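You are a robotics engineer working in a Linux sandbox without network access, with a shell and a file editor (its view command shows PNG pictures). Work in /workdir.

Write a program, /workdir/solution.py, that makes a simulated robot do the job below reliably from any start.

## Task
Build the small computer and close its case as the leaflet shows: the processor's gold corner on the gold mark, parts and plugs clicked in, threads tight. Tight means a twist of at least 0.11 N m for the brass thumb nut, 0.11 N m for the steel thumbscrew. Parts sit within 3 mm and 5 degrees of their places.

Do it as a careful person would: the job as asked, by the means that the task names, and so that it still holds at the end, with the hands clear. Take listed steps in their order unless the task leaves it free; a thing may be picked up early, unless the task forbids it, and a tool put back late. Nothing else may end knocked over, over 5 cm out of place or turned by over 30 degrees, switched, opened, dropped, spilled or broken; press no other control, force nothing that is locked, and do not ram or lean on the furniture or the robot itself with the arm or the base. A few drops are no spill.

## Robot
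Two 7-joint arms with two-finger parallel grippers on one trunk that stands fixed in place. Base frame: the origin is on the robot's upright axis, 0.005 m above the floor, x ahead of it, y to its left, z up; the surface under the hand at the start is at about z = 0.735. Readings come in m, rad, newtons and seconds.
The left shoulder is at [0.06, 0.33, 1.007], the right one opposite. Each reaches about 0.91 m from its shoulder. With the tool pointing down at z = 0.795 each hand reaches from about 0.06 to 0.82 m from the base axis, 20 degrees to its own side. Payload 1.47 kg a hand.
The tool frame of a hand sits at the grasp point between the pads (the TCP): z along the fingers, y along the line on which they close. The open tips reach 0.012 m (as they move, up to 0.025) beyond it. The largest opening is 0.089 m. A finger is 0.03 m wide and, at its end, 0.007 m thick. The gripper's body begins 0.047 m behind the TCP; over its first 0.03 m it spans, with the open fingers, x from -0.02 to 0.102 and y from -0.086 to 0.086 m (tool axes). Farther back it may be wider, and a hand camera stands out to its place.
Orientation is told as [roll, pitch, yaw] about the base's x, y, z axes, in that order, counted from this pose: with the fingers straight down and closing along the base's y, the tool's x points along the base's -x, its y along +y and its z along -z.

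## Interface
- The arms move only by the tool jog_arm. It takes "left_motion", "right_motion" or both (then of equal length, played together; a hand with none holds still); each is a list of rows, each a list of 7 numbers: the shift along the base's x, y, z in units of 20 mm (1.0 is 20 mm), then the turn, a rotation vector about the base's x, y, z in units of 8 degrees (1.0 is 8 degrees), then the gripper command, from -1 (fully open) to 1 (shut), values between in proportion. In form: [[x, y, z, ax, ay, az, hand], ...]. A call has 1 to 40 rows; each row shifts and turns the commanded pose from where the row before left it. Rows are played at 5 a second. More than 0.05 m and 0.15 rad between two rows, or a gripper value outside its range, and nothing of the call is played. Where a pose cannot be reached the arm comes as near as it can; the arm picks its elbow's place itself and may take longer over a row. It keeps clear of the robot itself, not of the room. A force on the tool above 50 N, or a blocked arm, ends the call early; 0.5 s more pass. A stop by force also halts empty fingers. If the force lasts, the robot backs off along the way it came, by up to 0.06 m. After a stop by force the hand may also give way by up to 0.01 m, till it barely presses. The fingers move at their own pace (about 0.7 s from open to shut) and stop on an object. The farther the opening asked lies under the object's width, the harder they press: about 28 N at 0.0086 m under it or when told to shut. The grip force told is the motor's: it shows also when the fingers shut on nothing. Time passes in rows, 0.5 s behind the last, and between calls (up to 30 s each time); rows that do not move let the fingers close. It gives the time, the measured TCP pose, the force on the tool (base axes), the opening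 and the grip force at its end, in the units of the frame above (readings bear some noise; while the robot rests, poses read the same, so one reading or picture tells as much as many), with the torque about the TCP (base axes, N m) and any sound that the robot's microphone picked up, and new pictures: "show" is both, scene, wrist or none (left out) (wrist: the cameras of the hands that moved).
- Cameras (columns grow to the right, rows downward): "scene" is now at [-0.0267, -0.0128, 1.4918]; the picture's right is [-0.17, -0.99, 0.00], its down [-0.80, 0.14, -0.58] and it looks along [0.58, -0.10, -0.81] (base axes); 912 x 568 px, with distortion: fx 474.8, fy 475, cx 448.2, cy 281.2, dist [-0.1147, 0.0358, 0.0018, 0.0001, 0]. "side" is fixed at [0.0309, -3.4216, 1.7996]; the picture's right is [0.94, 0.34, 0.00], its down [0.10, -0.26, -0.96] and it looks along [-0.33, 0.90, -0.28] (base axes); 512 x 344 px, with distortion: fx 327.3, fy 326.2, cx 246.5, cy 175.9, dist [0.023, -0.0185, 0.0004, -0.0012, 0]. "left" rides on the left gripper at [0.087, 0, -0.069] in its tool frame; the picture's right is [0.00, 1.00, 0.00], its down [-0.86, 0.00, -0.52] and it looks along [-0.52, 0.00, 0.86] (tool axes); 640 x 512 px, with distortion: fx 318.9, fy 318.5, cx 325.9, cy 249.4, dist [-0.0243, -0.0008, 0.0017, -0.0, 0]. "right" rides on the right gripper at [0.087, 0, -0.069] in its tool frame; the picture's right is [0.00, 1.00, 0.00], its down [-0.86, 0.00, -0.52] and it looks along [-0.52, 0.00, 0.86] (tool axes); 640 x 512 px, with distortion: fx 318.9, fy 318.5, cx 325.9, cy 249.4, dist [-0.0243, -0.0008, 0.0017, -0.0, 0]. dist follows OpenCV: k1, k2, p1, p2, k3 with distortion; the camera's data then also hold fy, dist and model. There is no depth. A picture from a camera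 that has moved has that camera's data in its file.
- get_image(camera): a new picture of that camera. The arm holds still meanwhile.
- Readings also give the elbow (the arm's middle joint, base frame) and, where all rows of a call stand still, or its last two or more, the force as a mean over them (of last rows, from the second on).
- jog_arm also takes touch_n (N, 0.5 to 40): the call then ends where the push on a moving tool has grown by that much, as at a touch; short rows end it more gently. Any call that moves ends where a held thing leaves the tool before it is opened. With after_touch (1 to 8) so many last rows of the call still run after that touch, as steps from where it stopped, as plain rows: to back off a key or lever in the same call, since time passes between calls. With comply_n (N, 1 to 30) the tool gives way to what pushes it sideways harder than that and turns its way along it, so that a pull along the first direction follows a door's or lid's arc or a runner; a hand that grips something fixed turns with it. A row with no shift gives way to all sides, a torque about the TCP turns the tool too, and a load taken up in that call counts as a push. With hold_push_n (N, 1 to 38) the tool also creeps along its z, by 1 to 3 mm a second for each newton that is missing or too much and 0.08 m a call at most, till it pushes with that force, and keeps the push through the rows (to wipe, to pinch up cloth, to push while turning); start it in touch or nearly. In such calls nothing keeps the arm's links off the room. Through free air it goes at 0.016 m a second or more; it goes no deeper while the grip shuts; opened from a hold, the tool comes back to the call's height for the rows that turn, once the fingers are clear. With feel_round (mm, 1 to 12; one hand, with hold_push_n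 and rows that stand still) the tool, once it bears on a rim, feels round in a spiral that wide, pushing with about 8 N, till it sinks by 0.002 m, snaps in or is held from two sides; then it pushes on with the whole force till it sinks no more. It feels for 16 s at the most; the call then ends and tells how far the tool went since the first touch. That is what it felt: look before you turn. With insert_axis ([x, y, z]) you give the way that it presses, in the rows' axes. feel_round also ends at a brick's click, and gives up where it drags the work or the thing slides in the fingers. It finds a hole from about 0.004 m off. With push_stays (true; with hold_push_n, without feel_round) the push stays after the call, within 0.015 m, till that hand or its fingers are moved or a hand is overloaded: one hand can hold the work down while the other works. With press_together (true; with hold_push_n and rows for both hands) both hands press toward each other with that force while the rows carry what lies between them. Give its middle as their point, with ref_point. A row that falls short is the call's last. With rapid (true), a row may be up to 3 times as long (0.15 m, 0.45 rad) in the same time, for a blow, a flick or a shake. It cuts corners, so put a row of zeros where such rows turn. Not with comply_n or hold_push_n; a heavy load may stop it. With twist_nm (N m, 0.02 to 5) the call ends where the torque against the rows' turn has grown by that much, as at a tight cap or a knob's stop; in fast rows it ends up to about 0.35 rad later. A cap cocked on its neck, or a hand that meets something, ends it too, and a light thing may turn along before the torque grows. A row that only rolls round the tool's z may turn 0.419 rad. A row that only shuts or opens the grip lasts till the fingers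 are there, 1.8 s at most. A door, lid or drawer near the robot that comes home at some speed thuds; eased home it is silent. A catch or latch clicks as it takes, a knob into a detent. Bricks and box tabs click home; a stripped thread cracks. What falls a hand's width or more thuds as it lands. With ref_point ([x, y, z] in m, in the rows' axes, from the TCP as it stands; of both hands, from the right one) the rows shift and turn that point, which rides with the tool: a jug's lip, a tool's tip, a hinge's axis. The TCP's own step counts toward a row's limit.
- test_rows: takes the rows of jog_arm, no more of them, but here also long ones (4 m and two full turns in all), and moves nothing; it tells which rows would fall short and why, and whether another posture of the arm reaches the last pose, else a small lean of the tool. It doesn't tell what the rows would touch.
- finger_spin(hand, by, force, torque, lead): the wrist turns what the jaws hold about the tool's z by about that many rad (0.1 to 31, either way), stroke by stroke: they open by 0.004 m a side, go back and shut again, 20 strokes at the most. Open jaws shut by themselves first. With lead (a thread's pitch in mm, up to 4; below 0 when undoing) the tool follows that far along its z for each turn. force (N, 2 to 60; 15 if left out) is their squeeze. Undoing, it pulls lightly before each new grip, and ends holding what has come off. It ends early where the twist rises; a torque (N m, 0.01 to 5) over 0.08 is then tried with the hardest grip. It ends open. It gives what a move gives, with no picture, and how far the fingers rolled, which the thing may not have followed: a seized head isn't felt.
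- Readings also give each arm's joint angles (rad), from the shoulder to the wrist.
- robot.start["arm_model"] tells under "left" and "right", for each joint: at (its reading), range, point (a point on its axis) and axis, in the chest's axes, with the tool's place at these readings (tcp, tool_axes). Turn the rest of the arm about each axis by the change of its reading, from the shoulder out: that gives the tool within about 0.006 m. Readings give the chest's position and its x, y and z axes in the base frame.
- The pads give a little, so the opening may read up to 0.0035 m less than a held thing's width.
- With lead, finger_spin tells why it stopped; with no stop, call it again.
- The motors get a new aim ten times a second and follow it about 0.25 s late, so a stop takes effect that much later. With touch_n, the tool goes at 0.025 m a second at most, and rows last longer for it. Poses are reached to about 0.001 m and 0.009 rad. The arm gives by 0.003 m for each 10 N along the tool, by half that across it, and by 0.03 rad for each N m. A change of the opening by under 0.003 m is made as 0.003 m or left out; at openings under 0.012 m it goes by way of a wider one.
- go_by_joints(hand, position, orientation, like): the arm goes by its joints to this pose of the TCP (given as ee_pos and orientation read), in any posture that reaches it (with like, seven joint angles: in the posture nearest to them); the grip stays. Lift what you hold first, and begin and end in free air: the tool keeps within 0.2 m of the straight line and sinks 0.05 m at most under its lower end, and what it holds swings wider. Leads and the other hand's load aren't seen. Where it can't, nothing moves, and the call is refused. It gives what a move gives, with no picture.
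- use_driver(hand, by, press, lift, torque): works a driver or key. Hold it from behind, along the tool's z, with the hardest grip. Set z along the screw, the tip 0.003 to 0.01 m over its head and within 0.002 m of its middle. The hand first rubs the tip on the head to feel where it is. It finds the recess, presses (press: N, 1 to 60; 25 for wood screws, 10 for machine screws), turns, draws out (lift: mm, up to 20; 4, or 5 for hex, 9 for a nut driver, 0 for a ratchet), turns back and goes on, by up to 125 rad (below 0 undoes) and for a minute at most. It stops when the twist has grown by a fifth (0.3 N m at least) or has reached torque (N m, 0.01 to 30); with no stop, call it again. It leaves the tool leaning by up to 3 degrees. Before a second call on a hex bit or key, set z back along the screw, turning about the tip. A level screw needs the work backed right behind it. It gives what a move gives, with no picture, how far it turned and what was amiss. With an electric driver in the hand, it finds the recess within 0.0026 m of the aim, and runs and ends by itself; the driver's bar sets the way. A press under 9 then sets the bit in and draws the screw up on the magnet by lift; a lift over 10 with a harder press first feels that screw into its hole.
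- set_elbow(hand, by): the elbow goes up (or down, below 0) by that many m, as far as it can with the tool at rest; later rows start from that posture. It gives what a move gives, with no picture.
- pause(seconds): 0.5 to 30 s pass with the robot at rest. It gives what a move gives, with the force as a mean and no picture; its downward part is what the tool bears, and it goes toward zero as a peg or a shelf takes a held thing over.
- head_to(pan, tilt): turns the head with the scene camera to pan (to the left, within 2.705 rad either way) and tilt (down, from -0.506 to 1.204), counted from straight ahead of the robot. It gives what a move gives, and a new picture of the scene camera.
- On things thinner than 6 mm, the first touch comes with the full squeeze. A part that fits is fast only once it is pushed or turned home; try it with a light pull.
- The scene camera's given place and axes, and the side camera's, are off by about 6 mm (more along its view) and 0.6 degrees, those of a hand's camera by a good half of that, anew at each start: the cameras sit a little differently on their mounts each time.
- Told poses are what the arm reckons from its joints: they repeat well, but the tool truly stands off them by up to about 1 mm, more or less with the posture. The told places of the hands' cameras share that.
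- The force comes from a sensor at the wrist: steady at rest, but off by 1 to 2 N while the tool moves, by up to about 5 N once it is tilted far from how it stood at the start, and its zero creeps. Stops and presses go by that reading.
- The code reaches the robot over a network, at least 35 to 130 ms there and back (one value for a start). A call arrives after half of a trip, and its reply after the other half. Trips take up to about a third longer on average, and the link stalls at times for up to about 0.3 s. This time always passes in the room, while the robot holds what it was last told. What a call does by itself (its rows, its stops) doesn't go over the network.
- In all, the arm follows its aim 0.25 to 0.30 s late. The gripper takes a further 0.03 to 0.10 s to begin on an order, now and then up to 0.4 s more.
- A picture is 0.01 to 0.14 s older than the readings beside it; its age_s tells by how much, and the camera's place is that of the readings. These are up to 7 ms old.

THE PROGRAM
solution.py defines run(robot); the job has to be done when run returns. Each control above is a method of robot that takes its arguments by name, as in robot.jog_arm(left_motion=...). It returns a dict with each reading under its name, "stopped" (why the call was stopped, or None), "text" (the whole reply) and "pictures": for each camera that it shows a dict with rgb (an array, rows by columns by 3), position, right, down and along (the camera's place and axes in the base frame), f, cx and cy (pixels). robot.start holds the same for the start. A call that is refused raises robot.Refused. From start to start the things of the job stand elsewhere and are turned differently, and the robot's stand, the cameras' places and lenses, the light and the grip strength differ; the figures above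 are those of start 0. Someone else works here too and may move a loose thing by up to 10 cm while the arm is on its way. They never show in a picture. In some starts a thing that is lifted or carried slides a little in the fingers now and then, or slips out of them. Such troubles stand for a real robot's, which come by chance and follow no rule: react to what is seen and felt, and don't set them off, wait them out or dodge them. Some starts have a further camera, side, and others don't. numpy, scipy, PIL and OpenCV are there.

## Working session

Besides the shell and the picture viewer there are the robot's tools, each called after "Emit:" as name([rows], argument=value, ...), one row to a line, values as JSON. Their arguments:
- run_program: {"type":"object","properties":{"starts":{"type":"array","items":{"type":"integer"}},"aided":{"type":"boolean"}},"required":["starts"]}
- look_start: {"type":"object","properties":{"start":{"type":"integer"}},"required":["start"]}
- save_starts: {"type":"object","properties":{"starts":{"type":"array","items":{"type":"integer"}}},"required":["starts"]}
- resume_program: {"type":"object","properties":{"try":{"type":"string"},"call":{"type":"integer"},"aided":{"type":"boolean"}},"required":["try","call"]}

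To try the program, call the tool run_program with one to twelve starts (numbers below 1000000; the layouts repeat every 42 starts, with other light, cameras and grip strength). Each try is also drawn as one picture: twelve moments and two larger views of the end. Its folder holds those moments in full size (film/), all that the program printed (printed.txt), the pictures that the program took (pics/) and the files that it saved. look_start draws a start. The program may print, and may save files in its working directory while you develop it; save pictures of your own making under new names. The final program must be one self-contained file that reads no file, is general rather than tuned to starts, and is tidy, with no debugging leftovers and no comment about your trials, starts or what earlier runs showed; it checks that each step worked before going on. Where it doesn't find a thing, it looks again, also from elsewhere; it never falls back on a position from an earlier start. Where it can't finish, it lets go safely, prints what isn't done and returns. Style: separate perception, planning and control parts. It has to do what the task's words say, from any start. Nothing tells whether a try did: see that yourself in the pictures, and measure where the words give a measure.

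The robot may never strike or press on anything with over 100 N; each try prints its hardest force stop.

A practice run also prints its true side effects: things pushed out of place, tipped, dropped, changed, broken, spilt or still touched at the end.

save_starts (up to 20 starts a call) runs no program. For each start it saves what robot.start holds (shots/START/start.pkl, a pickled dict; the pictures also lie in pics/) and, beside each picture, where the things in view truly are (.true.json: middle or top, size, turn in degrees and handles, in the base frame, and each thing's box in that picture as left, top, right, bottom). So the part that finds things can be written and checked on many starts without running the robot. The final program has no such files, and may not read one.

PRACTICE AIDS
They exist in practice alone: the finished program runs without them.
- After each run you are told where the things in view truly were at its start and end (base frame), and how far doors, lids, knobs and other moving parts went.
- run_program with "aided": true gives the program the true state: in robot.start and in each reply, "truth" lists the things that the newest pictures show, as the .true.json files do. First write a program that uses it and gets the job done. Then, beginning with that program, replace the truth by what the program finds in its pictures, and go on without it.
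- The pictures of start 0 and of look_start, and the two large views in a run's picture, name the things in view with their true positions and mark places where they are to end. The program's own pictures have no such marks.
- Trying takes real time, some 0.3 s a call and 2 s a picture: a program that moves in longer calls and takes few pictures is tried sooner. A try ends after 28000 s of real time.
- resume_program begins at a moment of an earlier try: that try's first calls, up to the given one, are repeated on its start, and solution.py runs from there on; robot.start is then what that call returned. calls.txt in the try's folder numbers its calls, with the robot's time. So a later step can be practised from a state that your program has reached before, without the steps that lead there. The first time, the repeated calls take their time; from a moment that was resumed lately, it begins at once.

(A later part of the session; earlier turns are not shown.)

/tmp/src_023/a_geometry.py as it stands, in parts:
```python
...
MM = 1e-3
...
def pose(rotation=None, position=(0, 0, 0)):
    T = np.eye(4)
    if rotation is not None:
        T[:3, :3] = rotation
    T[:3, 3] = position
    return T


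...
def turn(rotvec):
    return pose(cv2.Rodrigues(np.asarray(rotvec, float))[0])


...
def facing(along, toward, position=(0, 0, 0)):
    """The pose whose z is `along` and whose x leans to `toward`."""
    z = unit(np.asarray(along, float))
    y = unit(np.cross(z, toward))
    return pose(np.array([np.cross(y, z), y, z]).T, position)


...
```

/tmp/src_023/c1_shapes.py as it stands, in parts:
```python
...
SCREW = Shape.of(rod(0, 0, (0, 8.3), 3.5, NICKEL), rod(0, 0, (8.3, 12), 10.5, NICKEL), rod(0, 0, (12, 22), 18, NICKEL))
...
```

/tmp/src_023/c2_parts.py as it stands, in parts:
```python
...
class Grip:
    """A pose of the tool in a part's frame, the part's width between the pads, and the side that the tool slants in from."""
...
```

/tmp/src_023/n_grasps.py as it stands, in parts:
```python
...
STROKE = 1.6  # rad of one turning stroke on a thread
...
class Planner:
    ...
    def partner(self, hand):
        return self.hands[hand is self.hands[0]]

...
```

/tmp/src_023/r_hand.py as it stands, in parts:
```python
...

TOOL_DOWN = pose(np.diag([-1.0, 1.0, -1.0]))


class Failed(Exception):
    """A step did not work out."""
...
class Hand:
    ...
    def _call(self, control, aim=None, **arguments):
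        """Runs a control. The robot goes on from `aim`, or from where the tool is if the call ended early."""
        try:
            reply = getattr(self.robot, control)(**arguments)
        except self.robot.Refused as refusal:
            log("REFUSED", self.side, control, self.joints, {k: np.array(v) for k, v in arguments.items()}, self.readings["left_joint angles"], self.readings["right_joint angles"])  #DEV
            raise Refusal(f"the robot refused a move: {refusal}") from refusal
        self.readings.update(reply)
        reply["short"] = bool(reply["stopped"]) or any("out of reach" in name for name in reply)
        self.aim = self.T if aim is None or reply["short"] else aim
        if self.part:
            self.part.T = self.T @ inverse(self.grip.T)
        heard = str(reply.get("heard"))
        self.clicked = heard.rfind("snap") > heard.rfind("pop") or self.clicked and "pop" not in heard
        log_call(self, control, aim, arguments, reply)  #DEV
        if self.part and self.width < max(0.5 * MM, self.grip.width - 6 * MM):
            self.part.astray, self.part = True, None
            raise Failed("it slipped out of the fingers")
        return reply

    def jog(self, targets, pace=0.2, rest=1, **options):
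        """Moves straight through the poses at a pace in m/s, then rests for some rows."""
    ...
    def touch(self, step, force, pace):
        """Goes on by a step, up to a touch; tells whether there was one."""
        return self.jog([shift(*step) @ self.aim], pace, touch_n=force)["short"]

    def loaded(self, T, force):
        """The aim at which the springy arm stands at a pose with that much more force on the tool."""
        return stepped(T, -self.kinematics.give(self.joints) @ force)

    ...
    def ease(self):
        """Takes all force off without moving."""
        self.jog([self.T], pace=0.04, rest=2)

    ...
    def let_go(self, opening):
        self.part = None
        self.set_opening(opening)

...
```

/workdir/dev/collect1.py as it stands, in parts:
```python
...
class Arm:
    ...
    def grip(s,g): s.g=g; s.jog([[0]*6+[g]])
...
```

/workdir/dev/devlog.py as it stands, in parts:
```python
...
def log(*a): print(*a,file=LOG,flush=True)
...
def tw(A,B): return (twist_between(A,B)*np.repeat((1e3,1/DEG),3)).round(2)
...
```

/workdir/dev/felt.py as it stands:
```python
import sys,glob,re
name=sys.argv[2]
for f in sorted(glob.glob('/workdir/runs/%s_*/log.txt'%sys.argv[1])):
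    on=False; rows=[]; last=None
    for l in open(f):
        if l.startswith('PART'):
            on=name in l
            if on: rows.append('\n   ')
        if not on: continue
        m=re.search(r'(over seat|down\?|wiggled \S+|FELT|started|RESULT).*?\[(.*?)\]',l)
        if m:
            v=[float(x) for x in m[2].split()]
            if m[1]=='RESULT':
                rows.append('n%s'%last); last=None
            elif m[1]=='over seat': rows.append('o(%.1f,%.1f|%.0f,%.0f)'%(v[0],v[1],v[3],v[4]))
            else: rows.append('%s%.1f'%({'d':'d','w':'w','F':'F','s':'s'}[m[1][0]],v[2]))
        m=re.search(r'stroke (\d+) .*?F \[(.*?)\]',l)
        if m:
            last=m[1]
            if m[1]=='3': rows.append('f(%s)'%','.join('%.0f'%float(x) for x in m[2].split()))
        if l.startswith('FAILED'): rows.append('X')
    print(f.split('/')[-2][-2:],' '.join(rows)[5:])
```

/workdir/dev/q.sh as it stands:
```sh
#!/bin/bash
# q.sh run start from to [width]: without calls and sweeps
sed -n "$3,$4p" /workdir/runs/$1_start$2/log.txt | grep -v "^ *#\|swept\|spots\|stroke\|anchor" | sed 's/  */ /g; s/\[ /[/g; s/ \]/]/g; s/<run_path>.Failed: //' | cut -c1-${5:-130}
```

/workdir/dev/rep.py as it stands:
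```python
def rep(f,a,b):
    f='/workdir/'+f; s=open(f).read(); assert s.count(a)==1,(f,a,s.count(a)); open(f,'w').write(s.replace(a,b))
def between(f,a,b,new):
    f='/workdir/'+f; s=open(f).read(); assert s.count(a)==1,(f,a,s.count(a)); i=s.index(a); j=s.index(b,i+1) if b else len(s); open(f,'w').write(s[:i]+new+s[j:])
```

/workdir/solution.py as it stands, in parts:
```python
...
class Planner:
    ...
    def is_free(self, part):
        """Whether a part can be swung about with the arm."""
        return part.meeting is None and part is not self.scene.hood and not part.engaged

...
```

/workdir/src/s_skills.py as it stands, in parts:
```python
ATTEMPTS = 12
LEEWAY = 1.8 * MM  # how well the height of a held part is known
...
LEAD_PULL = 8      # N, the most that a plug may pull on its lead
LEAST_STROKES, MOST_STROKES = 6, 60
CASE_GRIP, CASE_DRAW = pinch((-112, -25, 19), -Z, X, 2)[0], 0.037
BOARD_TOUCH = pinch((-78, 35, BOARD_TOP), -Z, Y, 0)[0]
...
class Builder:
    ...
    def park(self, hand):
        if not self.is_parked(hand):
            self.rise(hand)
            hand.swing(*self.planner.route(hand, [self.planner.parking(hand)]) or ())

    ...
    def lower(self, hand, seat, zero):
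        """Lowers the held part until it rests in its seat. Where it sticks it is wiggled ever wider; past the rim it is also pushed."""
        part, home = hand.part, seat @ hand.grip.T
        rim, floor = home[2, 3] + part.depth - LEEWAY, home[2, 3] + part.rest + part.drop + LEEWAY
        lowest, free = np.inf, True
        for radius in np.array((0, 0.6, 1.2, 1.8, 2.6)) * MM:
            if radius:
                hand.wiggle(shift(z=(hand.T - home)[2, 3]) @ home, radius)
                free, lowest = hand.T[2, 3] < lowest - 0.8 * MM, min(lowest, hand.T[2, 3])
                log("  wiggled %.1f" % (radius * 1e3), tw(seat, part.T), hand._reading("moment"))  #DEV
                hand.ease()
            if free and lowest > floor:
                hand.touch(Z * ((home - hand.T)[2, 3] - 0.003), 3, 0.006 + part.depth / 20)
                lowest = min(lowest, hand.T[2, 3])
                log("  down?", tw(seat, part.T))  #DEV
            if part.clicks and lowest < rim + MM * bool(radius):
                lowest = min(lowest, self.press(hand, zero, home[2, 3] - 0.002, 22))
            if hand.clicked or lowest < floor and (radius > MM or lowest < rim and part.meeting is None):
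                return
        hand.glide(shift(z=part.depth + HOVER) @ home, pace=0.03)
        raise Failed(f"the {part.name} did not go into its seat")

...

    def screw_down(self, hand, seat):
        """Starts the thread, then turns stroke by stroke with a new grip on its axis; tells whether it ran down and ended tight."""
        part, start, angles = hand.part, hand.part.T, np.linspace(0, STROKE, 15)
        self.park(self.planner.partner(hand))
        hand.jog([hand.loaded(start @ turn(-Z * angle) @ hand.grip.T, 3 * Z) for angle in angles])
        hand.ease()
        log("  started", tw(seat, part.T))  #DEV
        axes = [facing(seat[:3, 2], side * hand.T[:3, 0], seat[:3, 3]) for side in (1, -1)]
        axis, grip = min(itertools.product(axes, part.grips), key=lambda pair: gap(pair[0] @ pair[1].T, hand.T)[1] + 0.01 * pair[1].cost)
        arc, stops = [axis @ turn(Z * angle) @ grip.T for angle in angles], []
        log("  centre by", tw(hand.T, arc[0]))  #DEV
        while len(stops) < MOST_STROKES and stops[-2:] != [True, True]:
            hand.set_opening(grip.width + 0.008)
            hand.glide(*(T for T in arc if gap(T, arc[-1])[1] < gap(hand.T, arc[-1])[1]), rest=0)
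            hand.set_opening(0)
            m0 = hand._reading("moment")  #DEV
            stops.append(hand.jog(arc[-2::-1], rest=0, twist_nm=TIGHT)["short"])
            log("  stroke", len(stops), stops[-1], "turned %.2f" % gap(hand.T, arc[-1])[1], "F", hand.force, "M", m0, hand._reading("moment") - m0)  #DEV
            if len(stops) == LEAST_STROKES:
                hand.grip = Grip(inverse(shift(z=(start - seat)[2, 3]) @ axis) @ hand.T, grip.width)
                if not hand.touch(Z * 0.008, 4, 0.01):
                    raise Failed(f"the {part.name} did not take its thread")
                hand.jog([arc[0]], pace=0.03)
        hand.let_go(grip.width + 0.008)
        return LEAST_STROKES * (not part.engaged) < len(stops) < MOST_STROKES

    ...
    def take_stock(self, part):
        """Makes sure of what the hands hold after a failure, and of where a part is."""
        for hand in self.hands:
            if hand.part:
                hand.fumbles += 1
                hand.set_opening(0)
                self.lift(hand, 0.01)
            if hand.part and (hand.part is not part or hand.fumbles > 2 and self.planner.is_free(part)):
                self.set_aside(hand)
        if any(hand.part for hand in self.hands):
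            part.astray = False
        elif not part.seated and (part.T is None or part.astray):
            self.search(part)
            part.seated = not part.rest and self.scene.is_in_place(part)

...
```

View /tmp/m.png

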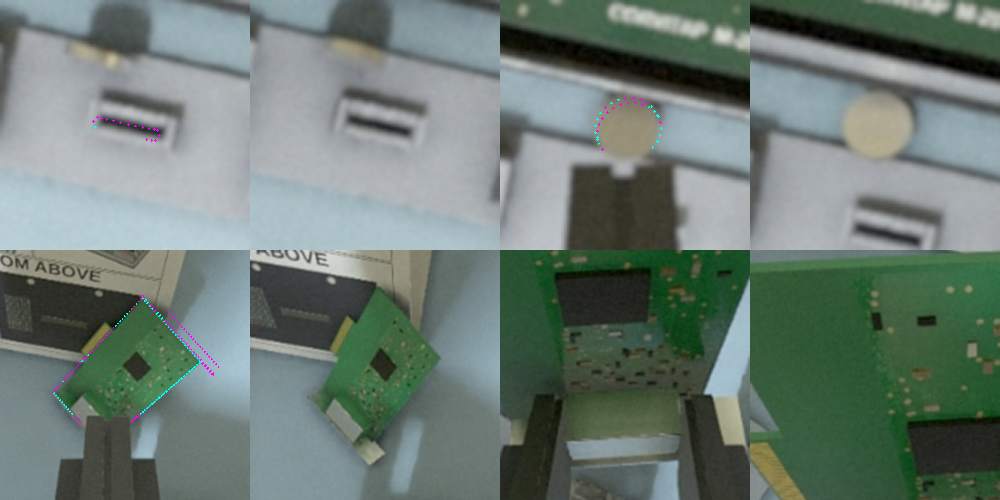

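```bash
cd /workdir; sed -n 2060,2072p runs/023_start56/log.txt | cut -c1-230; echo; bash dev/q.sh 023 56 2327 2575 | grep -v "wiggled\|down?" | cut -c1-150; python dev/felt.py 023 thumbscrew | cut -c1-150 | head -40
```

```text
    follow right thumbscrew near 0.65 far 0.67 c 0.88 n 71 moved [-0.44  0.86  0.04 -0.    0.    3.43]
      #1705 t=2846.8 L jog  p [457.6 -30.  823.2] err [0.3 0.  1.1] F [-1.1  1.3  0.2] w 18.9  
      #1706 t=2849.4 L jog {'touch_n': 6} p [455.1 -21.5 788.3] err [0.1 0.3 0.2] F [-1.   1.2  0.4] w 18.9  
      #1707 t=2850.4 L jog  p [455.1 -21.6 788.3] err [0.1 0.2 0.2] F [-1.1  1.2  0.5] w 10.8  
      #1708 t=2852.4 L jog {'touch_n': 14} p [455.5 -21.6 818.2] err [0.5 0.2 0.1] F [-1.   1.3  0. ] w 10.8  
      #1709 t=2853.8 L jog  p [454.9 -21.6 858.3] err [-0.1  0.2  0.2] F [-1.1  1.   0.4] w 0.0 stopped in row 2 (left hand): the held thing left the tool 
FAILED <run_path>.Failed: it slipped out of the fingers
      #1710 t=2867.5 L go_  p [455.  -21.7 858.5] err [  33.5  213.5 -239.2] F [-1.   1.4  0.4] w 0.0 stopped (left hand): the held thing left the tool {'UNLIKE': [-0.07, 0.1, -0.21, 0.38, 0.03, 0.13, 2.44]} q [ 0.88  0.47 -0.12  
FAILED <run_path>.Failed: the left arm was stopped on its way
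      #1711 t=2884.5 L go_  p [ 421.2 -234.9 1098.5] err [-0.3  0.3  0.8] F [-0.5 -0.5  0.7] w 0.0   q [ 0.89  0.38  0.16  1.32 -0.14  1.06  0.21]
      #1713 t=2886.2 L go_  p [ 537.7 -127.  1098.9] err [-0.  -0.3  1.1] F [-1.2  0.2  0.7] w 0.0   q [ 0.85  0.45  0.02  1.17 -0.34  1.26  0.94]
      #1715 t=2888.5 L go_  p [ 538.4   25.8 1098.1] err [ 0.4 -0.9  0.5] F [-1.2  0.5  0.1] w 0.0   q [ 0.51  0.04  0.14  1.74 -0.28  1.05  0.76]
      #1717 t=2890.2 L go_  p [ 402.6  174.1 1097.7] err [-0.4 -0.2 -0.3] F [-1.1  0.5  0.1] w 0.0   q [ 0.48 -0.64  0.04  2.36 -0.2   1.07  0.58]

PART right thumbscrew cpu 464
 pick right 20 cost 6.21 width 17.9 open 35.8 [458.8 -20.8 783.4 -174.9 14. 178.9]
 follow right thumbscrew near 0.47 far 0.46 c 0.64 n 71 moved [1.12 -0.72 0.29 0.05 -0.15 0.01]
FAILED the fingers missed it
search right thumbscrew (0.40 s0.34 c0.88 p0.00 n129 [466. -19. 754.]) (0.24 s0.29 c0.52 p0.00 n88 [538. 264. 755.]) (0.08 s0.14 c
search right thumbscrew (0.29 s0.34 c0.55 p0.00 n79 [520. 269. 753.]) (0.25 s0.24 c0.77 p0.00 n106 [575. 236. 753.]) (0.08 s0.14 c
search right thumbscrew (0.43 s0.35 c0.91 p0.00 n106 [466. -24. 756.])
 settle right thumbscrew 0.37 0.48 [0.27 1.13 -0.01 0. 0. 0.] [-0.26 -0.37 2.34 -1.33 1.27 -0.]
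 pick left 20 cost 6.65 width 3.5 open 21.4 [456.9 -21.9 782.9 179.6 -24.2 -9.4]
 follow right thumbscrew near 0.45 far 0.46 c 0.80 n 68 moved [-1.11 -1.5 -0. -0. 0. -0.26]
 follow right thumbscrew near 0.00 far 0.00 c 0.00 n 0 moved [0. 0. -0. -0. 0. -0.]
 hand over 0 cost 3.67 + 1.33 [595. 164.9 957. 180. 78.8 90.] [595. 107.2 960.9 115.9 -63.5 156.5]
 follow right thumbscrew near 0.75 far 0.80 c 0.93 n 78 moved [0.7 2.82 -1.3 -3.66 0.08 0.43]
 seat cost 0.83 open 35.9 [674.9 -171.6 898.8 180. -0.1 45.5]
 watch 
 follow right thumbscrew near 0.46 far 0.62 c 0.79 n 102 moved [-2.64 -0.76 2.02 -3.7 1.17 -0.01]
 over seat [2.16 0.88 13.47 3.46 1.32 0.04]
 follow right thumbscrew near 0.58 far 0.59 c 0.78 n 108 moved [-0.4 0.15 0.93 -0.35 -0.88 -0.]
 over seat [1.38 0.34 14.93 0.55 -1.36 0.09]
 FELT right thumbscrew [-0.23 0.4 5.26 0.2 -0.04 0.03]
 started [0.79 -1. 2.96 0.37 1.02 -91.82]
 centre by [-1.6 -2.55 5.73 -4.47 -0.69 0.03]
FAILED the right thumbscrew did not take its thread
 follow right thumbscrew near 0.31 far 0.37 c 0.69 n 101 moved [1.01 -0.09 0.13 -0.08 -3.62 -0.]
 hand over 16 cost 6.97 + 0.89 [595.1 117. 920.5 -179.9 -47. 89.8] [595.2 162.5 905.2 179.7 47. 89.6]
 follow right thumbscrew near 0.23 far 0.23 c 0.66 n 105 moved [-1.39 -0.03 -0.58 -0.04 -0.38 -0.35]
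 follow right thumbscrew near 0.00 far 0.00 c 0.00 n 0 moved [0. 0. 0. -0. 0. -0.]
 hand over 0 cost 3.58 + 0.78 [594.9 162.7 916.7 -179.9 45. 90.1] [595.1 114.5 935. -153.4 37.7 -50.7]
 follow right thumbscrew near 0.22 far 0.22 c 0.59 n 67 moved [-1.08 -0.56 -0.7 -0.32 -0.66 -0.67]
 seat cost 0.83 open 35.9 [674.5 -171.3 898.2 180. 0.2 105.4]
 watch 
 follow right thumbscrew near 0.13 far 0.21 c 0.59 n 106 moved [-0.84 -0.95 0.01 0.08 -0.5 0.01]
 over seat [0.66 -1.05 15.42 -0.04 0.03 -0.13]
FAILED the right thumbscrew did not go into its seat
 seat cost 0.83 open 35.9 [674.4 -171.1 898.2 180. 0.2 105.4]
 watch 
 follow right thumbscrew near 0.11 far 0.23 c 0.62 n 93 moved [-2.58 -1.12 2.72 -0.11 -4.94 0.02]
 over seat [0.46 -0.59 15.34 0.08 0.21 0.08]
FAILED the right thumbscrew did not go into its seat
 seat cost 0.83 open 35.9 [674.2 -171.5 898.2 180. 0.2 105.4]
 watch 
 follow right thumbscrew near 0.14 far 0.24 c 0.71 n 107 moved [0.41 -0.41 0.72 0.01 -0.44 0.01]
 over seat [0.7 -1.13 15.58 0.21 -0. 0.03]
FAILED the right thumbscrew did not go into its seat
54 o(-1.2,0.6|0,4) o(-3.2,-0.0|1,2) o(0.1,0.0|-0,-0) d6.6 w4.5 F4.5 s4.2 f(3,-1,-0) n24 
    X X o(-3.3,-0.5|-2,3) o(-0.9,0.3|-0,0) d4.1 F4.1 s3.8 f(-3,-3,1) n25
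55 o(-1.9,-0.4|-2,1) d4.8 F4.8 s3.1 f(-1,-1,2) n24 
    o(-0.7,0.1|-0,-0) d7.1 w4.1 F4.1 s3.8 f(-0,2,2) n24
56 o(1.2,0.3|-0,-4) o(2.4,0.7|0,-5) o(-0.1,0.4|-0,-1) d7.9 w7.9 w5.2 F5.2 s4.9 f(2,2,-1) n24 
    X o(2.2,0.9|3,1) o(1.4,0.3|1,-1) d5.3 F5.3 s3.0 f(2,1,0) X o(0.7,-1.1|-0,0) d10.6 w7.8 d7.7 w7.7 w7.8 w7.9 X o(0.5,-0.6|0,0) d10.1 w8.0 d8.0 w8.1 
57 o(-0.1,1.6|0,-0) d4.0 F4.0 s3.8 f(-2,1,1) n24 
    o(-0.1,-0.1|-1,2) d3.6 F3.6 s3.2 f(-1,0,-1) n24
58 X X X X X X X X 
    X o(-1.4,-0.6|-1,-5) o(0.3,0.4|-0,-1) d-3.5 F-3.5 s-6.4 f(1,0,0) X o(-1.4,-0.9|1,0) d-1.0 F-1.0 s-1.3 f(-0,1,4) X o(-0.4,-0.6|1,-6) o(-0.2,0.4|0,-
59 o(-2.9,0.7|-0,6) o(-0.6,-1.0|0,0) d5.1 F5.1 s2.8 f(4,2,0) n25 
    o(-1.8,0.2|-2,1) d4.3 F4.3 s4.4 f(3,0,-0) n24
60 X o(5.8,-0.3|1,2) o(0.2,0.1|-0,-0) d6.2 w4.3 F4.3 s3.9 f(-4,1,1) n25 
    o(-1.0,1.1|-3,1) o(-0.1,-0.3|-0,0) d4.5 F4.5 s3.9 f(-5,-2,0) n24
61 o(0.7,0.1|-2,-4) o(-0.8,-0.4|-0,0) d4.2 F4.2 s4.2 f(0,1,-0) n24 
    o(0.0,0.8|-0,0) d4.0 F4.0 s3.7 f(-0,-3,1) n24
62 o(0.3,0.5|0,-1) d6.3 w4.8 F4.8 s4.5 X X o(1.8,1.0|-0,0) d6.4 w3.8 F3.8 s3.6 f(3,1,0) n24 
    X o(1.6,0.2|2,-2) d6.4 w3.5 F3.5 s3.4 f(1,2,0) n24
63 X o(-1.3,0.3|-0,2) d6.2 w3.5 F3.5 s3.3 f(0,-1,0) n24 
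    o(4.2,-1.8|-0,-12) o(-0.8,1.4|0,1) d6.8 w6.8 w4.4 F4.4 s4.2 f(2,-2,0) n24
64 o(0.1,-0.5|0,0) d6.7 w4.0 F4.0 s3.8 f(1,-2,-2) n25 
    o(1.2,-0.5|0,-0) d6.4 w3.7 F3.7 s3.5 f(-2,-3,-1) n24
65 X o(-0.1,0.3|0,-0) d4.1 F4.1 s3.9 f(-2,0,-1) n24 
    o(2.7,0.7|-0,-4) o(0.6,0.3|0,1) d4.7 F4.7 s4.5 X o(-2.4,-0.3|-3,3) o(0.7,-0.1|0,-0) d5.6 F5.6 s3.3 f(-0,-2,0) n24
```

```bash
cd /workdir; grep -n "force" runs/023_start*/log.txt | grep -i "stopped" | cut -c1-260; grep -c "REFUSED" runs/023_start*/log.txt | tr '\n' ' '; grep -c "UNLIKE" runs/023_start*/log.txt | tr '\n' ' '
```

```text
runs/023_start56/log.txt:2340:      #1940 t=3394.8 R jog  p [459.3 -21.2 784.4] err [-0.5  0.4  0.7] F [ 0.  -1.2  0.1] w 8.1 stopped in row 1 (right hand): the force on the tool passed its limit at 50 N (the readings are from after the stop) 
runs/023_start61/log.txt:281:      #201 t=352.2 R jog  p [435.7  -9.5 779.3] err [0.4 0.1 0.3] F [ 0.6 -0.6 -0.1] w 49.9 stopped in row 1 (right hand): the force on the tool passed its limit at 50 N (the readings are from after the stop) 
runs/023_start54/log.txt:0 runs/023_start55/log.txt:5 runs/023_start56/log.txt:0 runs/023_start57/log.txt:3 runs/023_start58/log.txt:3 runs/023_start59/log.txt:5 runs/023_start60/log.txt:2 runs/023_start61/log.txt:5 runs/023_start62/log.txt:4 runs/023_start63/log.txt:3 runs/023_start64/log.txt:21 runs/023_start65/log.txt:0 runs/023_start54/log.txt:33 runs/023_start55/log.txt:19 runs/023_start56/log.txt:24 runs/023_start57/log.txt:43 runs/023_start58/log.txt:20 runs/023_start59/log.txt:28 runs/023_start60/log.txt:32 runs/023_start61/log.txt:48 runs/023_start62/log.txt:23 runs/023_start63/log.txt:27 runs/023_start64/log.txt:30 runs/023_start65/log.txt:22 
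```

```bash
cd /workdir; sed -n 2338,2346p runs/023_start56/log.txt | cut -c1-130; echo;  sed -n 268,285p runs/023_start61/log.txt | grep -v go_ | cut -c1-130; grep -h -o "UNLIKE': \[[^]]*\]" runs/023_start*/log.txt | python -c "
import sys,numpy as np
A=np.array([eval(l.split(': ')[1]) for l in sys.stdin]); m=np.abs(A).max(1); print(len(m),np.histogram(m,[0,.1,.2,.3,.5,1,2,9])[0])"; grep -n "force on the tool passed" runs/02[0-2]_start*/log.txt runs/018_start*/log.txt | cut -c1-170
```

```text
      #1938 t=3391.2 R jog  p [451.6 -18.3 817. ] err [ 0.2  0.  -0.5] F [ 0.  -1.4 -0.4] w 35.9  
      #1939 t=3393.8 R jog {'touch_n': 6} p [459.5 -21.6 783.4] err [-0.3 -0.  -0.3] F [ 0.2 -1.6 -0.5] w 35.9  
      #1940 t=3394.8 R jog  p [459.3 -21.2 784.4] err [-0.5  0.4  0.7] F [ 0.  -1.2  0.1] w 8.1 stopped in row 1 (right hand): the
      #1941 t=3395.8 R jog  p [459.3 -21.3 784.3] err [ 0.  -0.1 -0.1] F [ 0.1 -1.7 -0.2] w 35.9  
      #1942 t=3396.8 R jog {'touch_n': 6} p [460.3 -21.9 781.3] err [-0.  -0.2 -0.5] F [-0.1 -1.6 -0.4] w 35.9  
      #1943 t=3398.0 R jog  p [460.5 -21.5 783.3] err [0.2 0.2 1.5] F [-0.6 -1.9  3.1] w 10.5  
      #1944 t=3399.4 R jog  p [460.5 -21.5 781.9] err [0.2 0.2 0.1] F [ 0.2 -1.3 -0.3] w 35.9  
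      #1945 t=3402.4 R jog {'touch_n': 7} p [447.  -16.7 834.5] err [ 0.1 -0.1 -0.4] F [ 0.1 -1.5 -0.5] w 35.9  
FAILED <run_path>.Failed: the fingers missed it

      #192 t=338.4 R jog  p [434.8  -9.7 788.6] err [ 0.2 -0.5 -0.1] F [-0.1 -0.2 -0.2] w 37.6  
      #193 t=339.6 L jog  p [ 400.4  339.7 1129.8] err [ 0.4 -0.3 -0.2] F [-0.3  0.   0.2] w 0.0  
  watch 
    anchor 0.61 1676 [ 0.36 -0.32  0.62 -0.09  0.05 -0.08] 0.67 1579 [ 0.13 -0.6   0.55 -0.05 -0.04 -0.03]
    follow processor near 0.66 far 0.66 c 0.78 n 373 moved [-0.73  0.14  1.23 -0.55 -0.59  0.04]
  over seat [-1.08 -0.23  9.55 -0.59  0.59 -0.  ]
      #199 t=349.5 R jog  p [435.2  -9.7 783.4] err [-0.2 -0.2 -0.6] F [0.2 0.1 0. ] w 37.6  
      #200 t=351.4 R jog {'touch_n': 3} p [435.3  -9.6 779. ] err [-0.1 -0.1  2.7] F [0.1 0.1 0.6] w 37.6 stopped in row 7 (right 
  down? [-0.07 -0.24  0.24 -0.24 -0.04 -0.  ]
  FELT processor [-0.07 -0.24  0.24 -0.24 -0.04 -0.  ]
      #201 t=352.2 R jog  p [435.7  -9.5 779.3] err [0.4 0.1 0.3] F [ 0.6 -0.6 -0.1] w 49.9 stopped in row 1 (right hand): the for
      #202 t=354.0 R jog  p [435.5  -9.1 819.8] err [-0.1  0.3  0.5] F [0.1 0.  0. ] w 49.5  
    anchor 0.68 1739 [-0.07 -0.4   0.51 -0.03 -0.02 -0.  ] 0.65 1758 [ 0.28 -0.03  0.38 -0.07  0.08  0.01]
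    follow processor near 0.66 far 0.66 c 0.85 n 336 moved [ 0.11 -0.06  0.12  0.1   0.11 -0.07]
    orient processor [4.97 0.   0.   0.  ]
349 [  0 220  81  37   7   0   4]
runs/020_start21/log.txt:750:      #494 t=1055.8 L jog  p [609.1 -37.5 825.8] err [-0.4  0.1  1.9] F [-0.8 -2.   4.3] w 5.9 stopped in row 4 (left hand): the force on the
runs/020_start22/log.txt:638:      #377 t=888.1 L jog  p [ 531.9 -136.8  812.8] err [ 7.6 -7.6 26.4] F [-0.7 -0.9  1.6] w 5.6 stopped in row 4 (left hand): the force on t
runs/020_start27/log.txt:495:      #355 t=751.6 R jog  p [265.6  36.  769.5] err [1.  2.2 2.4] F [ 0.8 -0.9  0.4] w 0.0 stopped in row 1 (right hand): the force on the to
runs/020_start27/log.txt:663:      #463 t=943.0 L jog  p [482.4 -90.3 818.8] err [ 0.5 -2.6  7.2] F [ 0.  -0.7  3.5] w 6.0 stopped in row 3 (left hand): the force on the 
runs/020_start27/log.txt:756:      #520 t=1034.8 L jog  p [484.8 -95.8 817. ] err [ 4.9 -3.3 14.4] F [-1.1 -0.6  4.4] w 6.0 stopped in row 3 (left hand): the force on the
runs/020_start31/log.txt:504:      #336 t=704.9 L jog  p [522.6 -70.6 822.2] err [ 2.4 -2.  15.4] F [ 0.2 -0.2  3.4] w 5.6 stopped in row 3 (left hand): the force on the 
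runs/020_start31/log.txt:526:      #347 t=721.3 L jog  p [516.3 -71.  821.6] err [ 0.7 -2.7  3.5] F [ 0.6 -1.5  3.5] w 5.9 stopped in row 6 (left hand): the force on the 
runs/020_start31/log.txt:565:      #378 t=776.0 L jog  p [519.1 -70.3 819.1] err [-0.4 -1.9  3.6] F [-1.1 -0.4  2.6] w 5.9 stopped in row 10 (left hand): the force on the
```

```bash
cd /workdir; cat > dev/phases.py <<'E'
import sys,glob,re,collections
C=collections.defaultdict(list)
for run in sys.argv[1:]:
  for f in sorted(glob.glob(f'/workdir/runs/{run}_start*/log.txt')):
    L=open(f).read().split('\n'); part=''
    for i,l in enumerate(L):
        if l.startswith('PART'): part=l[5:].split(' cpu')[0].split()[-1]
        if l.startswith('FAILED') and 'slipped' in l and not any(x.startswith('DROP') for x in L[i-6:i]):
            j=next(j for j in range(i,0,-1) if L[j].startswith(('  pick','  seat','  hand over','  set aside','  over seat','  FELT','  down','  wigg')))
            ph=L[j].split()[0]; calls=[x for x in L[j:i] if ' p [' in x]
            if ph=='pick': ph='lift' if "'touch_n': 14" in calls[-1] else 'rise'
            if ph in('seat','hand'): ph+='-swing' if 'go_' in calls[-1] else '-down' if any('go_' in c and c.split()[2]==calls[-1].split()[2] for c in calls) else '-rise'
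            C[ph].append(part[-6:])
for k,v in C.items(): print(k,len(v),dict(collections.Counter(v)))
E
python dev/phases.py 016 017 018 019 020 021 022 023
```

```text
over 2 {'cessor': 1, 'cell': 1}
hand-rise 6 {'nut': 3, 'plug': 2, 'sink': 1}
down? 1 {'cessor': 1}
hand-swing 5 {'cell': 1, 'nut': 2, 'cessor': 1, 'card': 1}
FELT 6 {'bscrew': 6}
set 3 {'card': 2, 'cell': 1}
lift 11 {'nut': 3, 'card': 4, 'plug': 1, 'cessor': 1, 'bscrew': 1, 'fan': 1}
seat-swing 6 {'cessor': 3, 'sink': 1, 'cell': 1, 'cooler': 1}
rise 6 {'plug': 3, 'hood': 2, 'disk': 1}
seat-down 1 {'cessor': 1}
seat-rise 2 {'card': 2}
```

```bash
cd /workdir; sed -n 1783,1806p runs/023_start62/log.txt | cut -c1-150 | sed 's/  */ /g'; echo; sed -n 2106,2128p runs/023_start65/log.txt | cut -c1-150| sed 's/  */ /g'; grep -n "^SCREW\|SCREW_PLACES" src/c1_shapes.py | cut -c1-220
```

```text
 #1421 t=2384.8 L go_ p [608.5 39.1 925.3] err [ 0.1 -0.3 -0. ] F [-0.4 0. 0.9] w 17.9 q [ 0.67 0.56 -0.25 1.41 0.14 1.19 -1.11]
 #1422 t=2386.0 L jog p [608.5 39.3 904.7] err [ 0.1 -0.1 -0.6] F [-1.4 -0.3 0.6] w 17.9 
 #1423 t=2387.0 R jog p [ 400.1 -430.1 1130.1] err [ 0.1 -0.1 0.1] F [ 0.3 0. -0.1] w 0.0 
 #1424 t=2389.5 R go_ p [ 498.4 -70.8 1005.8] err [ 0.1 0.4 -0.3] F [ 0.2 -0.6 -0.3] w 0.0 q [-0.24 -0.34 0.84 2.47 1.16 0.22 1. ]
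 watch 
 anchor 0.91 1372 [ 0.31 -0.43 0.62 -0.01 0.04 -0.06] 0.83 1716 [-0.03 0.3 0.5 -0.03 0.02 -0.11]
 follow left thumbscrew near 0.52 far 0.56 c 0.46 n 134 moved [ 0.5 0.02 -1.38 -0.3 -0.51 -0. ]
 over seat [ 0.27 0.51 16.71 0.08 -0.66 0.07]
 #1427 t=2391.5 L jog p [608.5 40.3 897.6] err [ 0.1 0.4 -0.4] F [-0.8 -0.4 0.7] w 17.9 
 #1428 t=2393.3 L jog {'touch_n': 3} p [608.6 39.9 894. ] err [0.2 0. 8.9] F [-0.4 0. 1. ] w 17.9 stopped in row 6 (left hand): TOUCH 
 down? [ 0.18 -0.07 6.32 0.13 -0.26 0.07]
 #1429 t=2399.3 L jog p [606.8 39.6 892.5] err [-0.8 -0.7 1.4] F [-0.7 0.4 2.2] w 17.9 
 wiggled 0.6 [-0.18 1.81 4.82 0.25 -0.03 0.07] [ 0.01 -0.12 -0.01]
 #1430 t=2400.5 L jog p [606.8 39.6 892.5] err [0. 0. 0.] F [-0.3 -0.2 1. ] w 17.9 
 FELT left thumbscrew [-0.18 1.81 4.82 0.25 -0.03 0.07]
 #1431 t=2403.0 R go_ p [ 400.1 -430.4 1130.5] err [ 0.1 -0.4 0.5] F [-0.1 0.2 -0.1] w 0.0 q [-0.22 -0.39 -0.05 1.96 -0.02 1.58 -0.27]
 #1432 t=2406.8 L jog p [608.4 38.5 892.2] err [ 1.5 -0.7 2.2] F [ 4.2 -1.6 2.2] w 17.9 
 #1433 t=2408.0 L jog p [608.4 38.5 892.2] err [0. 0. 0.] F [0. 0.1 1.3] w 17.9 
 started [ -0.76 1.14 4.52 0.1 0.42 -91.71]
 centre by [-0.19 0.64 3.18 -0.51 -0.86 0. ]
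 #1434 t=2408.9 L jog p [608.3 38.5 892.1] err [-0.1 -0. -0.1] F [-0.9 -0.2 0.4] w 26.8 
 #1435 t=2412.5 L jog p [608.5 38.8 888.7] err [-0. -0.3 -0.3] F [-0.3 0. 0.4] w 26.8 {'heard': 'thud'}
 #1436 t=2413.5 L jog p [608.6 38.9 888.7] err [ 0.1 -0.2 -0.3] F [-0.4 0. 0.5] w 0.0 
FAILED <run_path>.Failed: it slipped out of the fingers

 #1672 t=2940.7 L jog p [ 400.4 340.3 1130.1] err [0.4 0.3 0.1] F [ 0.6 0. -0.9] w 0.0 
 #1673 t=2944.7 L go_ p [ 468.1 18. 1023.9] err [-0.1 0. -0.3] F [ 0.1 0.1 -1. ] w 0.0 q [ 0.72 -0.24 -0.05 2.38 -0.24 0.41 -2.81]
 watch 
 anchor 0.64 178 [ 0.1 0.18 0.59 -0.03 0.02 -0.03] 0.72 576 [0.08 0.73 0.55 0.11 0.12 0.06]
 follow right thumbscrew near 0.53 far 0.55 c 0.61 n 105 moved [-0.58 0.83 1.07 0.42 -3.56 0.01]
 over seat [ 2.69 0.65 14.54 -0.28 -3.52 0.09]
 #1676 t=2946.1 R jog p [589.6 -52.5 908.6] err [0.3 0.2 0.5] F [ 0.6 0.2 -0.2] w 18.0 
 anchor 0.64 180 [ 0.24 -0.18 0.59 -0. 0.01 -0.03] 0.71 578 [0.04 0.47 0.5 0.12 0.11 0.06]
 follow right thumbscrew near 0.51 far 0.53 c 0.67 n 104 moved [-1.37 -0. 1.15 -0.18 0.55 -0.01]
 over seat [ 0.6 0.26 15.61 0.28 0.66 0.01]
 #1679 t=2947.8 R jog p [589.7 -51. 903.6] err [0.3 0.1 0.3] F [ 0.8 0.5 -0.1] w 18.0 
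 #1680 t=2950.1 R jog {'touch_n': 3} p [589.9 -51.3 897.7] err [ 0.5 -0.2 8. ] F [0.7 0.2 0.2] w 18.0 stopped in row 8 (right hand): TOUCH 
 down? [0.09 0.62 4.71 0.17 0.15 0.02]
 FELT right thumbscrew [0.09 0.62 4.71 0.17 0.15 0.02]
 #1681 t=2953.9 L go_ p [ 400.3 339.8 1129.9] err [ 0.3 -0.2 -0.1] F [ 0.4 0. -0.9] w 0.0 q [-0.09 -0.44 0.04 2. 0.02 1.59 -0.04]
 #1682 t=2957.7 R jog p [589.8 -50.5 897.6] err [-1. 0.9 2.3] F [0.4 1. 2.9] w 18.0 
 #1683 t=2958.9 R jog p [589. -50.8 897.5] err [-0.8 -0.3 -0.1] F [ 0.6 -0.7 0.4] w 18.0 
 started [ -0.34 -1.89 4.5 -0.24 0.32 -91.86]
 centre by [ 0.97 0.94 6.65 -0.12 -2.87 0. ]
 #1684 t=2959.9 R jog p [589. -50.9 897.5] err [-0.8 -0.4 -0.1] F [0.5 0.3 0. ] w 26.6 {'heard': 'thud'}
 #1685 t=2963.7 R jog p [589.5 -51.8 890.6] err [-0.8 -0.1 -0.3] F [0.2 0.3 0.1] w 26.6 
 #1686 t=2964.7 R jog p [589.5 -51.7 890.8] err [-0.8 0. -0.1] F [0.6 0.2 0. ] w 0.0 
FAILED <run_path>.Failed: it slipped out of the fingers
12:    for x, y in SCREW_PLACES:
84:STUD_PLACES, SCREW_PLACES = ((41, 54), (-47, 54)), ((104, 80), (104, -76))
104:SCREW = Shape.of(rod(0, 0, (0, 8.3), 3.5, NICKEL), rod(0, 0, (8.3, 12), 10.5, NICKEL), rod(0, 0, (12, 22), 18, NICKEL))
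```

```bash
cd /workdir; cat > /tmp/e.py <<'E'
exec(open('/workdir/dev/rep.py').read())
f='src/s_skills.py'
between(f,'    def screw_down(','        axes = [facing(','''    def start_thread(self, hand):
        """Turns the held part onto its thread, and tries with a light pull whether that holds it."""
        hand.jog([hand.loaded(hand.part.T @ turn(-Z * angle) @ hand.grip.T, 3 * Z) for angle in STROKE_ANGLES])
        hand.ease()
        low = hand.aim
        if not hand.touch(Z * 0.008, 4, 0.01):
            raise Failed(f"the {hand.part.name} did not take its thread")
        hand.jog([low], pace=0.03)

    def screw_down(self, hand, seat):
        """Starts the thread, then turns stroke by stroke with a new grip on its axis; tells whether it ran down and ended tight."""
        part = hand.part
        self.park(self.planner.partner(hand))
        self.start_thread(hand)
        log("  started", tw(seat, part.T))  #DEV
''')
rep(f,'for angle in angles], []','for angle in STROKE_ANGLES], []')
between(f,'            if len(stops) == LEAST_STROKES:','        hand.let_go(grip.width + 0.008)','')
rep(f,'LEAST_STROKES, MOST_STROKES = 6, 60\n','LEAST_STROKES, MOST_STROKES, STROKE_ANGLES = 6, 60, np.linspace(0, STROKE, 15)\n')
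rep(f,'ATTEMPTS = 12','ATTEMPTS = 16')
rep(f,'lowest < rim and part.meeting is None):','lowest < rim and part.meeting is None and part.shape is not SCREW):')
rep('src/r_hand.py','''        if self.part and self.width < max(0.5 * MM, self.grip.width - 6 * MM):
            self.part.astray, self.part = True, None
            raise Failed("it slipped out of the fingers")
''','''        if self.part and self.width < 0.5 * MM:
            self.part.astray, self.part = True, None
            raise Failed("it slipped out of the fingers")
        if self.part and self.width < self.grip.width - 6 * MM:
            self.grip, self.fumbles = Grip(self.grip.T, self.width), MOST_FUMBLES
            raise Failed("it has twisted in the fingers")
''')
rep('src/r_hand.py','''TOOL_DOWN = pose(np.diag([-1.0, 1.0, -1.0]))
''','''TOOL_DOWN = pose(np.diag([-1.0, 1.0, -1.0]))
MOST_FUMBLES = 2  # failures with one grip, beyond which the part is laid down and taken anew
''')
rep(f,'hand.fumbles > 2 and','hand.fumbles > MOST_FUMBLES and')
E
python /tmp/e.py; head -8 dev/exp.py | cut -c1-400; grep -n "def spec" -A4 dev/exp.py | cut -c1-250
```

```text
ONLY={2:'proc!! cooler! rear_thumb!!~ left_mem!! plug rear_disk!',3:'cell! sink!! right_mem! sound!! plug',9:'proc! front_thumb!!~ network!! fan!! plug',
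13:'left_mem!! sound! network! plug middle_disk!!',16:'proc!! cooler!! sink! fan! plug',17:'cell!! right_mem!! data! power left_thumbscrew!!~',
19:'rear_thumb!!~ sound!! data power! front_disk!',0:'left_mem! right_mem!! network!! data! power!',5:'proc! cooler! sink!! plug hood! right_thumbscrew!!~',
8:'front_thumb!!~ sound! fan!! plug rear_disk!!',12:'cell! left_mem!! network! data power! hood left_thumbscrew!~',29:'proc!! cooler! right_mem! sound! plug'}; ATTEMPTS=6; SKIP=True; SEED=1
def run(robot):
    N=int(os.getcwd().split('start')[-1]); B=Builder(Tap(robot)); known='/workdir/known/%d.pkl'%N
    if SKIP and os.path.exists(known):
        M,F=pickle.load(open(known,'rb'))
31:def spec(N,part): return next((o for o in ONLY[N].split() if o.split('!')[0].replace('_',' ') in part.name),None)
32-class Tap:
33-    def __init__(s,r): s.r=r
34-    def __getattr__(s,k): return getattr(s.r,k)
35-    def get_image(s,**k):
```

```bash
cd /workdir; cat > /tmp/e.py <<'E'
exec(open('/workdir/dev/rep.py').read())
f='src/s_skills.py'
rep('src/r_hand.py','''MOST_FUMBLES = 2  # failures with one grip, beyond which the part is laid down and taken anew
''','')
rep('src/r_hand.py','self.width), MOST_FUMBLES','self.width), np.inf')
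rep(f,'hand.fumbles > MOST_FUMBLES and self.planner.is_free(part))','hand.fumbles > (2 if self.planner.is_free(part) else ATTEMPTS))')
s=open('/workdir/dev/exp.py').read(); i=s.index('; ATTEMPTS=')
open('/workdir/dev/exp.py','w').write("ONLY={62:'hood thumbscrew',65:'hood thumbscrew',56:'hood thumbscrew',60:'proc cooler thumb_nut'}"+s[i:])
E
python /tmp/e.py; ./build.sh dev/exp.py; python -m pyflakes solution.py 2>&1 | head -5; python -c "import ast;ast.parse(open('solution.py').read())"
```

```text
python3.13: No module named pyflakes
```

Emit:
run_program(starts=[62,65,56,60], aided=true)

```text
start 62: the program ran to its end; ended at 754 s after 360 calls; force stops 0; side effects: none; picture: runs/024_start62/film.png
truly, at the start (base frame, m): black case hood middle [0.556, -0.423, 0.811], turned 172.0 degrees; square processor middle [0.326, 0.063, 0.754], turned -87.0 degrees; low fan cooler middle [0.34, 0.255, 0.755], turned -114.0 degrees; blue memory module middle [0.504, 0.399, 0.757], turned -73.0 degrees; blue memory module middle [0.515, 0.363, 0.757], turned -73.0 degrees; green network card middle [0.531, 0.316, 0.778], turned -73.0 degrees; red sound card middle [0.544, 0.272, 0.778], turned -73.0 degrees; solid-state disk middle [0.394, 0.372, 0.79], turned -87.0 degrees; solid-state disk middle [0.354, 0.37, 0.79], turned -87.0 degrees; solid-state disk middle [0.314, 0.368, 0.79], turned -87.0 degrees; clock cell middle [0.329, 0.006, 0.749], turned -87.0 degrees; brass thumb nut middle [0.319, -0.29, 0.742], turned -49.0 degrees; brass thumb nut middle [0.297, -0.03, 0.744], turned -79.0 degrees; orange heat sink middle [0.654, 0.189, 0.745], turned -157.0 degrees; white case fan middle [0.311, 0.15, 0.748], turned 22.0 degrees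; black power plug middle [0.573, -0.187, 0.787], turned 93.0 degrees
truly, at the end (base frame, m): black case hood middle [0.511, -0.044, 0.817], turned -87.0 degrees; square processor middle [0.326, 0.063, 0.754], turned -87.0 degrees; low fan cooler middle [0.34, 0.255, 0.755], turned -114.0 degrees; blue memory module middle [0.504, 0.399, 0.757], turned -73.0 degrees; blue memory module middle [0.515, 0.363, 0.757], turned -73.0 degrees; green network card middle [0.531, 0.316, 0.778], turned -73.0 degrees; red sound card middle [0.544, 0.272, 0.778], turned -73.0 degrees; solid-state disk middle [0.394, 0.372, 0.79], turned -87.0 degrees; solid-state disk middle [0.354, 0.37, 0.79], turned -87.0 degrees; solid-state disk middle [0.314, 0.368, 0.79], turned -87.0 degrees; clock cell middle [0.329, 0.006, 0.749], turned -87.0 degrees; brass thumb nut middle [0.319, -0.29, 0.742], turned -49.0 degrees; brass thumb nut middle [0.297, -0.03, 0.744], turned -79.0 degrees; orange heat sink middle [0.654, 0.189, 0.745], turned -157.0 degrees; white case fan middle [0.311, 0.15, 0.748], turned 22.0 degrees; steel thumbscrew middle [0.617, -0.116, 0.862], turned -97.0 degrees

start 65: the program ran to its end; ended at 925 s after 444 calls; force stops 0; side effects: none; picture: runs/024_start65/film.png
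truly, at the start (base frame, m): black case hood middle [0.536, -0.355, 0.814], turned 28.0 degrees; square processor middle [0.3, 0.129, 0.756], turned -87.0 degrees; low fan cooler middle [0.299, 0.314, 0.757], turned -81.0 degrees; blue memory module middle [0.49, 0.482, 0.759], turned -88.0 degrees; blue memory module middle [0.491, 0.444, 0.759], turned -88.0 degrees; green network card middle [0.494, 0.395, 0.78], turned -88.0 degrees; red sound card middle [0.496, 0.349, 0.78], turned -88.0 degrees; solid-state disk middle [0.363, 0.423, 0.792], turned -109.0 degrees; solid-state disk middle [0.325, 0.436, 0.792], turned -109.0 degrees; solid-state disk middle [0.287, 0.449, 0.792], turned -109.0 degrees; clock cell middle [0.303, 0.072, 0.751], turned -87.0 degrees; brass thumb nut middle [0.271, -0.017, 0.745], turned 180.0 degrees; brass thumb nut middle [0.338, -0.022, 0.746], turned 164.0 degrees; orange heat sink middle [0.318, 0.221, 0.747], turned 76.0 degrees; white case fan middle [0.629, 0.294, 0.75], turned -129.0 degrees; black power plug middle [0.546, -0.123, 0.789], turned 93.0 degrees
truly, at the end (base frame, m): black case hood middle [0.485, 0.022, 0.82], turned -87.0 degrees; square processor middle [0.3, 0.129, 0.756], turned -87.0 degrees; low fan cooler middle [0.299, 0.314, 0.757], turned -81.0 degrees; blue memory module middle [0.49, 0.482, 0.759], turned -88.0 degrees; blue memory module middle [0.491, 0.444, 0.759], turned -88.0 degrees; green network card middle [0.494, 0.395, 0.78], turned -88.0 degrees; red sound card middle [0.496, 0.349, 0.78], turned -88.0 degrees; solid-state disk middle [0.363, 0.423, 0.792], turned -109.0 degrees; solid-state disk middle [0.325, 0.436, 0.792], turned -109.0 degrees; solid-state disk middle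 [0.287, 0.449, 0.792], turned -109.0 degrees; clock cell middle [0.303, 0.072, 0.751], turned -87.0 degrees; brass thumb nut middle [0.271, -0.017, 0.745], turned 180.0 degrees; brass thumb nut middle [0.338, -0.022, 0.746], turned 163.0 degrees; orange heat sink middle [0.318, 0.221, 0.747], turned 76.0 degrees; white case fan middle [0.629, 0.294, 0.75], turned -129.0 degrees; steel thumbscrew middle [0.583, 0.103, 0.864], turned -160.0 degrees

start 56: the program ran to its end; ended at 890 s after 437 calls; force stops 0; side effects: none; picture: runs/024_start56/film.png
truly, at the start (base frame, m): black case hood middle [0.536, -0.454, 0.821], turned 163.0 degrees; square processor middle [0.451, 0.088, 0.763], turned -104.0 degrees; low fan cooler middle [0.524, 0.24, 0.765], turned -99.0 degrees; blue memory module middle [0.812, 0.373, 0.767], turned -95.0 degrees; blue memory module middle [0.809, 0.335, 0.767], turned -95.0 degrees; green network card middle [0.807, 0.286, 0.788], turned -95.0 degrees; red sound card middle [0.803, 0.24, 0.788], turned -95.0 degrees; solid-state disk middle [0.646, 0.341, 0.8], turned -91.0 degrees; solid-state disk middle [0.606, 0.342, 0.8], turned -91.0 degrees; solid-state disk middle [0.566, 0.342, 0.8], turned -91.0 degrees; clock cell middle [0.437, 0.033, 0.759], turned -104.0 degrees; brass thumb nut middle [0.6, 0.207, 0.752], turned 135.0 degrees; brass thumb nut middle [0.351, -0.279, 0.752], turned 152.0 degrees; orange heat sink middle [0.548, 0.467, 0.755], turned 26.0 degrees; white case fan middle [0.687, 0.149, 0.757], turned -35.0 degrees; black power plug middle [0.613, -0.225, 0.797], turned 76.0 degrees
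truly, at the end (base frame, m): black case hood middle [0.595, -0.071, 0.827], turned -104.0 degrees; square processor middle [0.451, 0.088, 0.763], turned -104.0 degrees; low fan cooler middle [0.54, 0.254, 0.765], turned -109.0 degrees; blue memory module middle [0.812, 0.373, 0.767], turned -95.0 degrees; blue memory module middle [0.809, 0.335, 0.767], turned -95.0 degrees; green network card middle [0.807, 0.286, 0.788], turned -95.0 degrees; red sound card middle [0.803, 0.24, 0.788], turned -95.0 degrees; solid-state disk middle [0.646, 0.341, 0.8], turned -91.0 degrees; solid-state disk middle [0.606, 0.342, 0.8], turned -91.0 degrees; solid-state disk middle [0.566, 0.342, 0.8], turned -91.0 degrees; clock cell middle [0.437, 0.033, 0.759], turned -104.0 degrees; brass thumb nut middle [0.6, 0.207, 0.752], turned 135.0 degrees; brass thumb nut middle [0.351, -0.279, 0.752], turned 152.0 degrees; orange heat sink middle [0.548, 0.467, 0.755], turned 26.0 degrees; white case fan middle [0.687, 0.149, 0.757], turned -35.0 degrees; steel thumbscrew middle [0.675, -0.171, 0.872], turned -100.0 degrees

start 60: the program ran to its end; ended at 723 s after 386 calls; force stops 0; side effects: none; picture: runs/024_start60/film.png
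truly, at the start (base frame, m): black case hood middle [0.383, -0.519, 0.808], turned 79.0 degrees; square processor middle [0.376, 0.067, 0.751], turned -99.0 degrees; low fan cooler middle [0.452, 0.24, 0.752], turned -99.0 degrees; blue memory module middle [0.628, 0.384, 0.754], turned -97.0 degrees; blue memory module middle [0.623, 0.346, 0.754], turned -97.0 degrees; green network card middle [0.619, 0.297, 0.775], turned -97.0 degrees; red sound card middle [0.613, 0.252, 0.775], turned -97.0 degrees; solid-state disk middle [0.493, 0.35, 0.787], turned -93.0 degrees; solid-state disk middle [0.453, 0.353, 0.787], turned -93.0 degrees; solid-state disk middle [0.413, 0.355, 0.787], turned -93.0 degrees; clock cell middle [0.367, 0.01, 0.746], turned -99.0 degrees; brass thumb nut middle [0.407, 0.123, 0.739], turned -46.0 degrees; brass thumb nut middle [0.346, 0.122, 0.739], turned -121.0 degrees; orange heat sink middle [0.421, 0.177, 0.742], turned -78.0 degrees; white case fan middle [0.609, 0.163, 0.745], turned 26.0 degrees; black power plug middle [0.567, -0.229, 0.784], turned 81.0 degrees
truly, at the end (base frame, m): black case hood middle [0.383, -0.519, 0.808], turned 79.0 degrees; square processor middle [0.538, -0.025, 0.757], turned -98.0 degrees; low fan cooler middle [0.538, -0.025, 0.779], turned -98.0 degrees; blue memory module middle [0.628, 0.384, 0.754], turned -97.0 degrees; blue memory module middle [0.623, 0.346, 0.754], turned -97.0 degrees; green network card middle [0.619, 0.297, 0.775], turned -97.0 degrees; red sound card middle [0.613, 0.252, 0.775], turned -97.0 degrees; solid-state disk middle [0.493, 0.35, 0.787], turned -93.0 degrees; solid-state disk middle [0.453, 0.353, 0.787], turned -93.0 degrees; solid-state disk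 middle [0.413, 0.355, 0.787], turned -93.0 degrees; clock cell middle [0.367, 0.01, 0.746], turned -99.0 degrees; brass thumb nut middle [0.581, -0.031, 0.787], turned -178.0 degrees; brass thumb nut middle [0.494, -0.018, 0.787], turned 136.0 degrees; orange heat sink middle [0.421, 0.177, 0.742], turned -78.0 degrees; white case fan middle [0.609, 0.163, 0.745], turned 26.0 degrees; black power plug middle [0.567, -0.229, 0.784], turned 81.0 degrees
```

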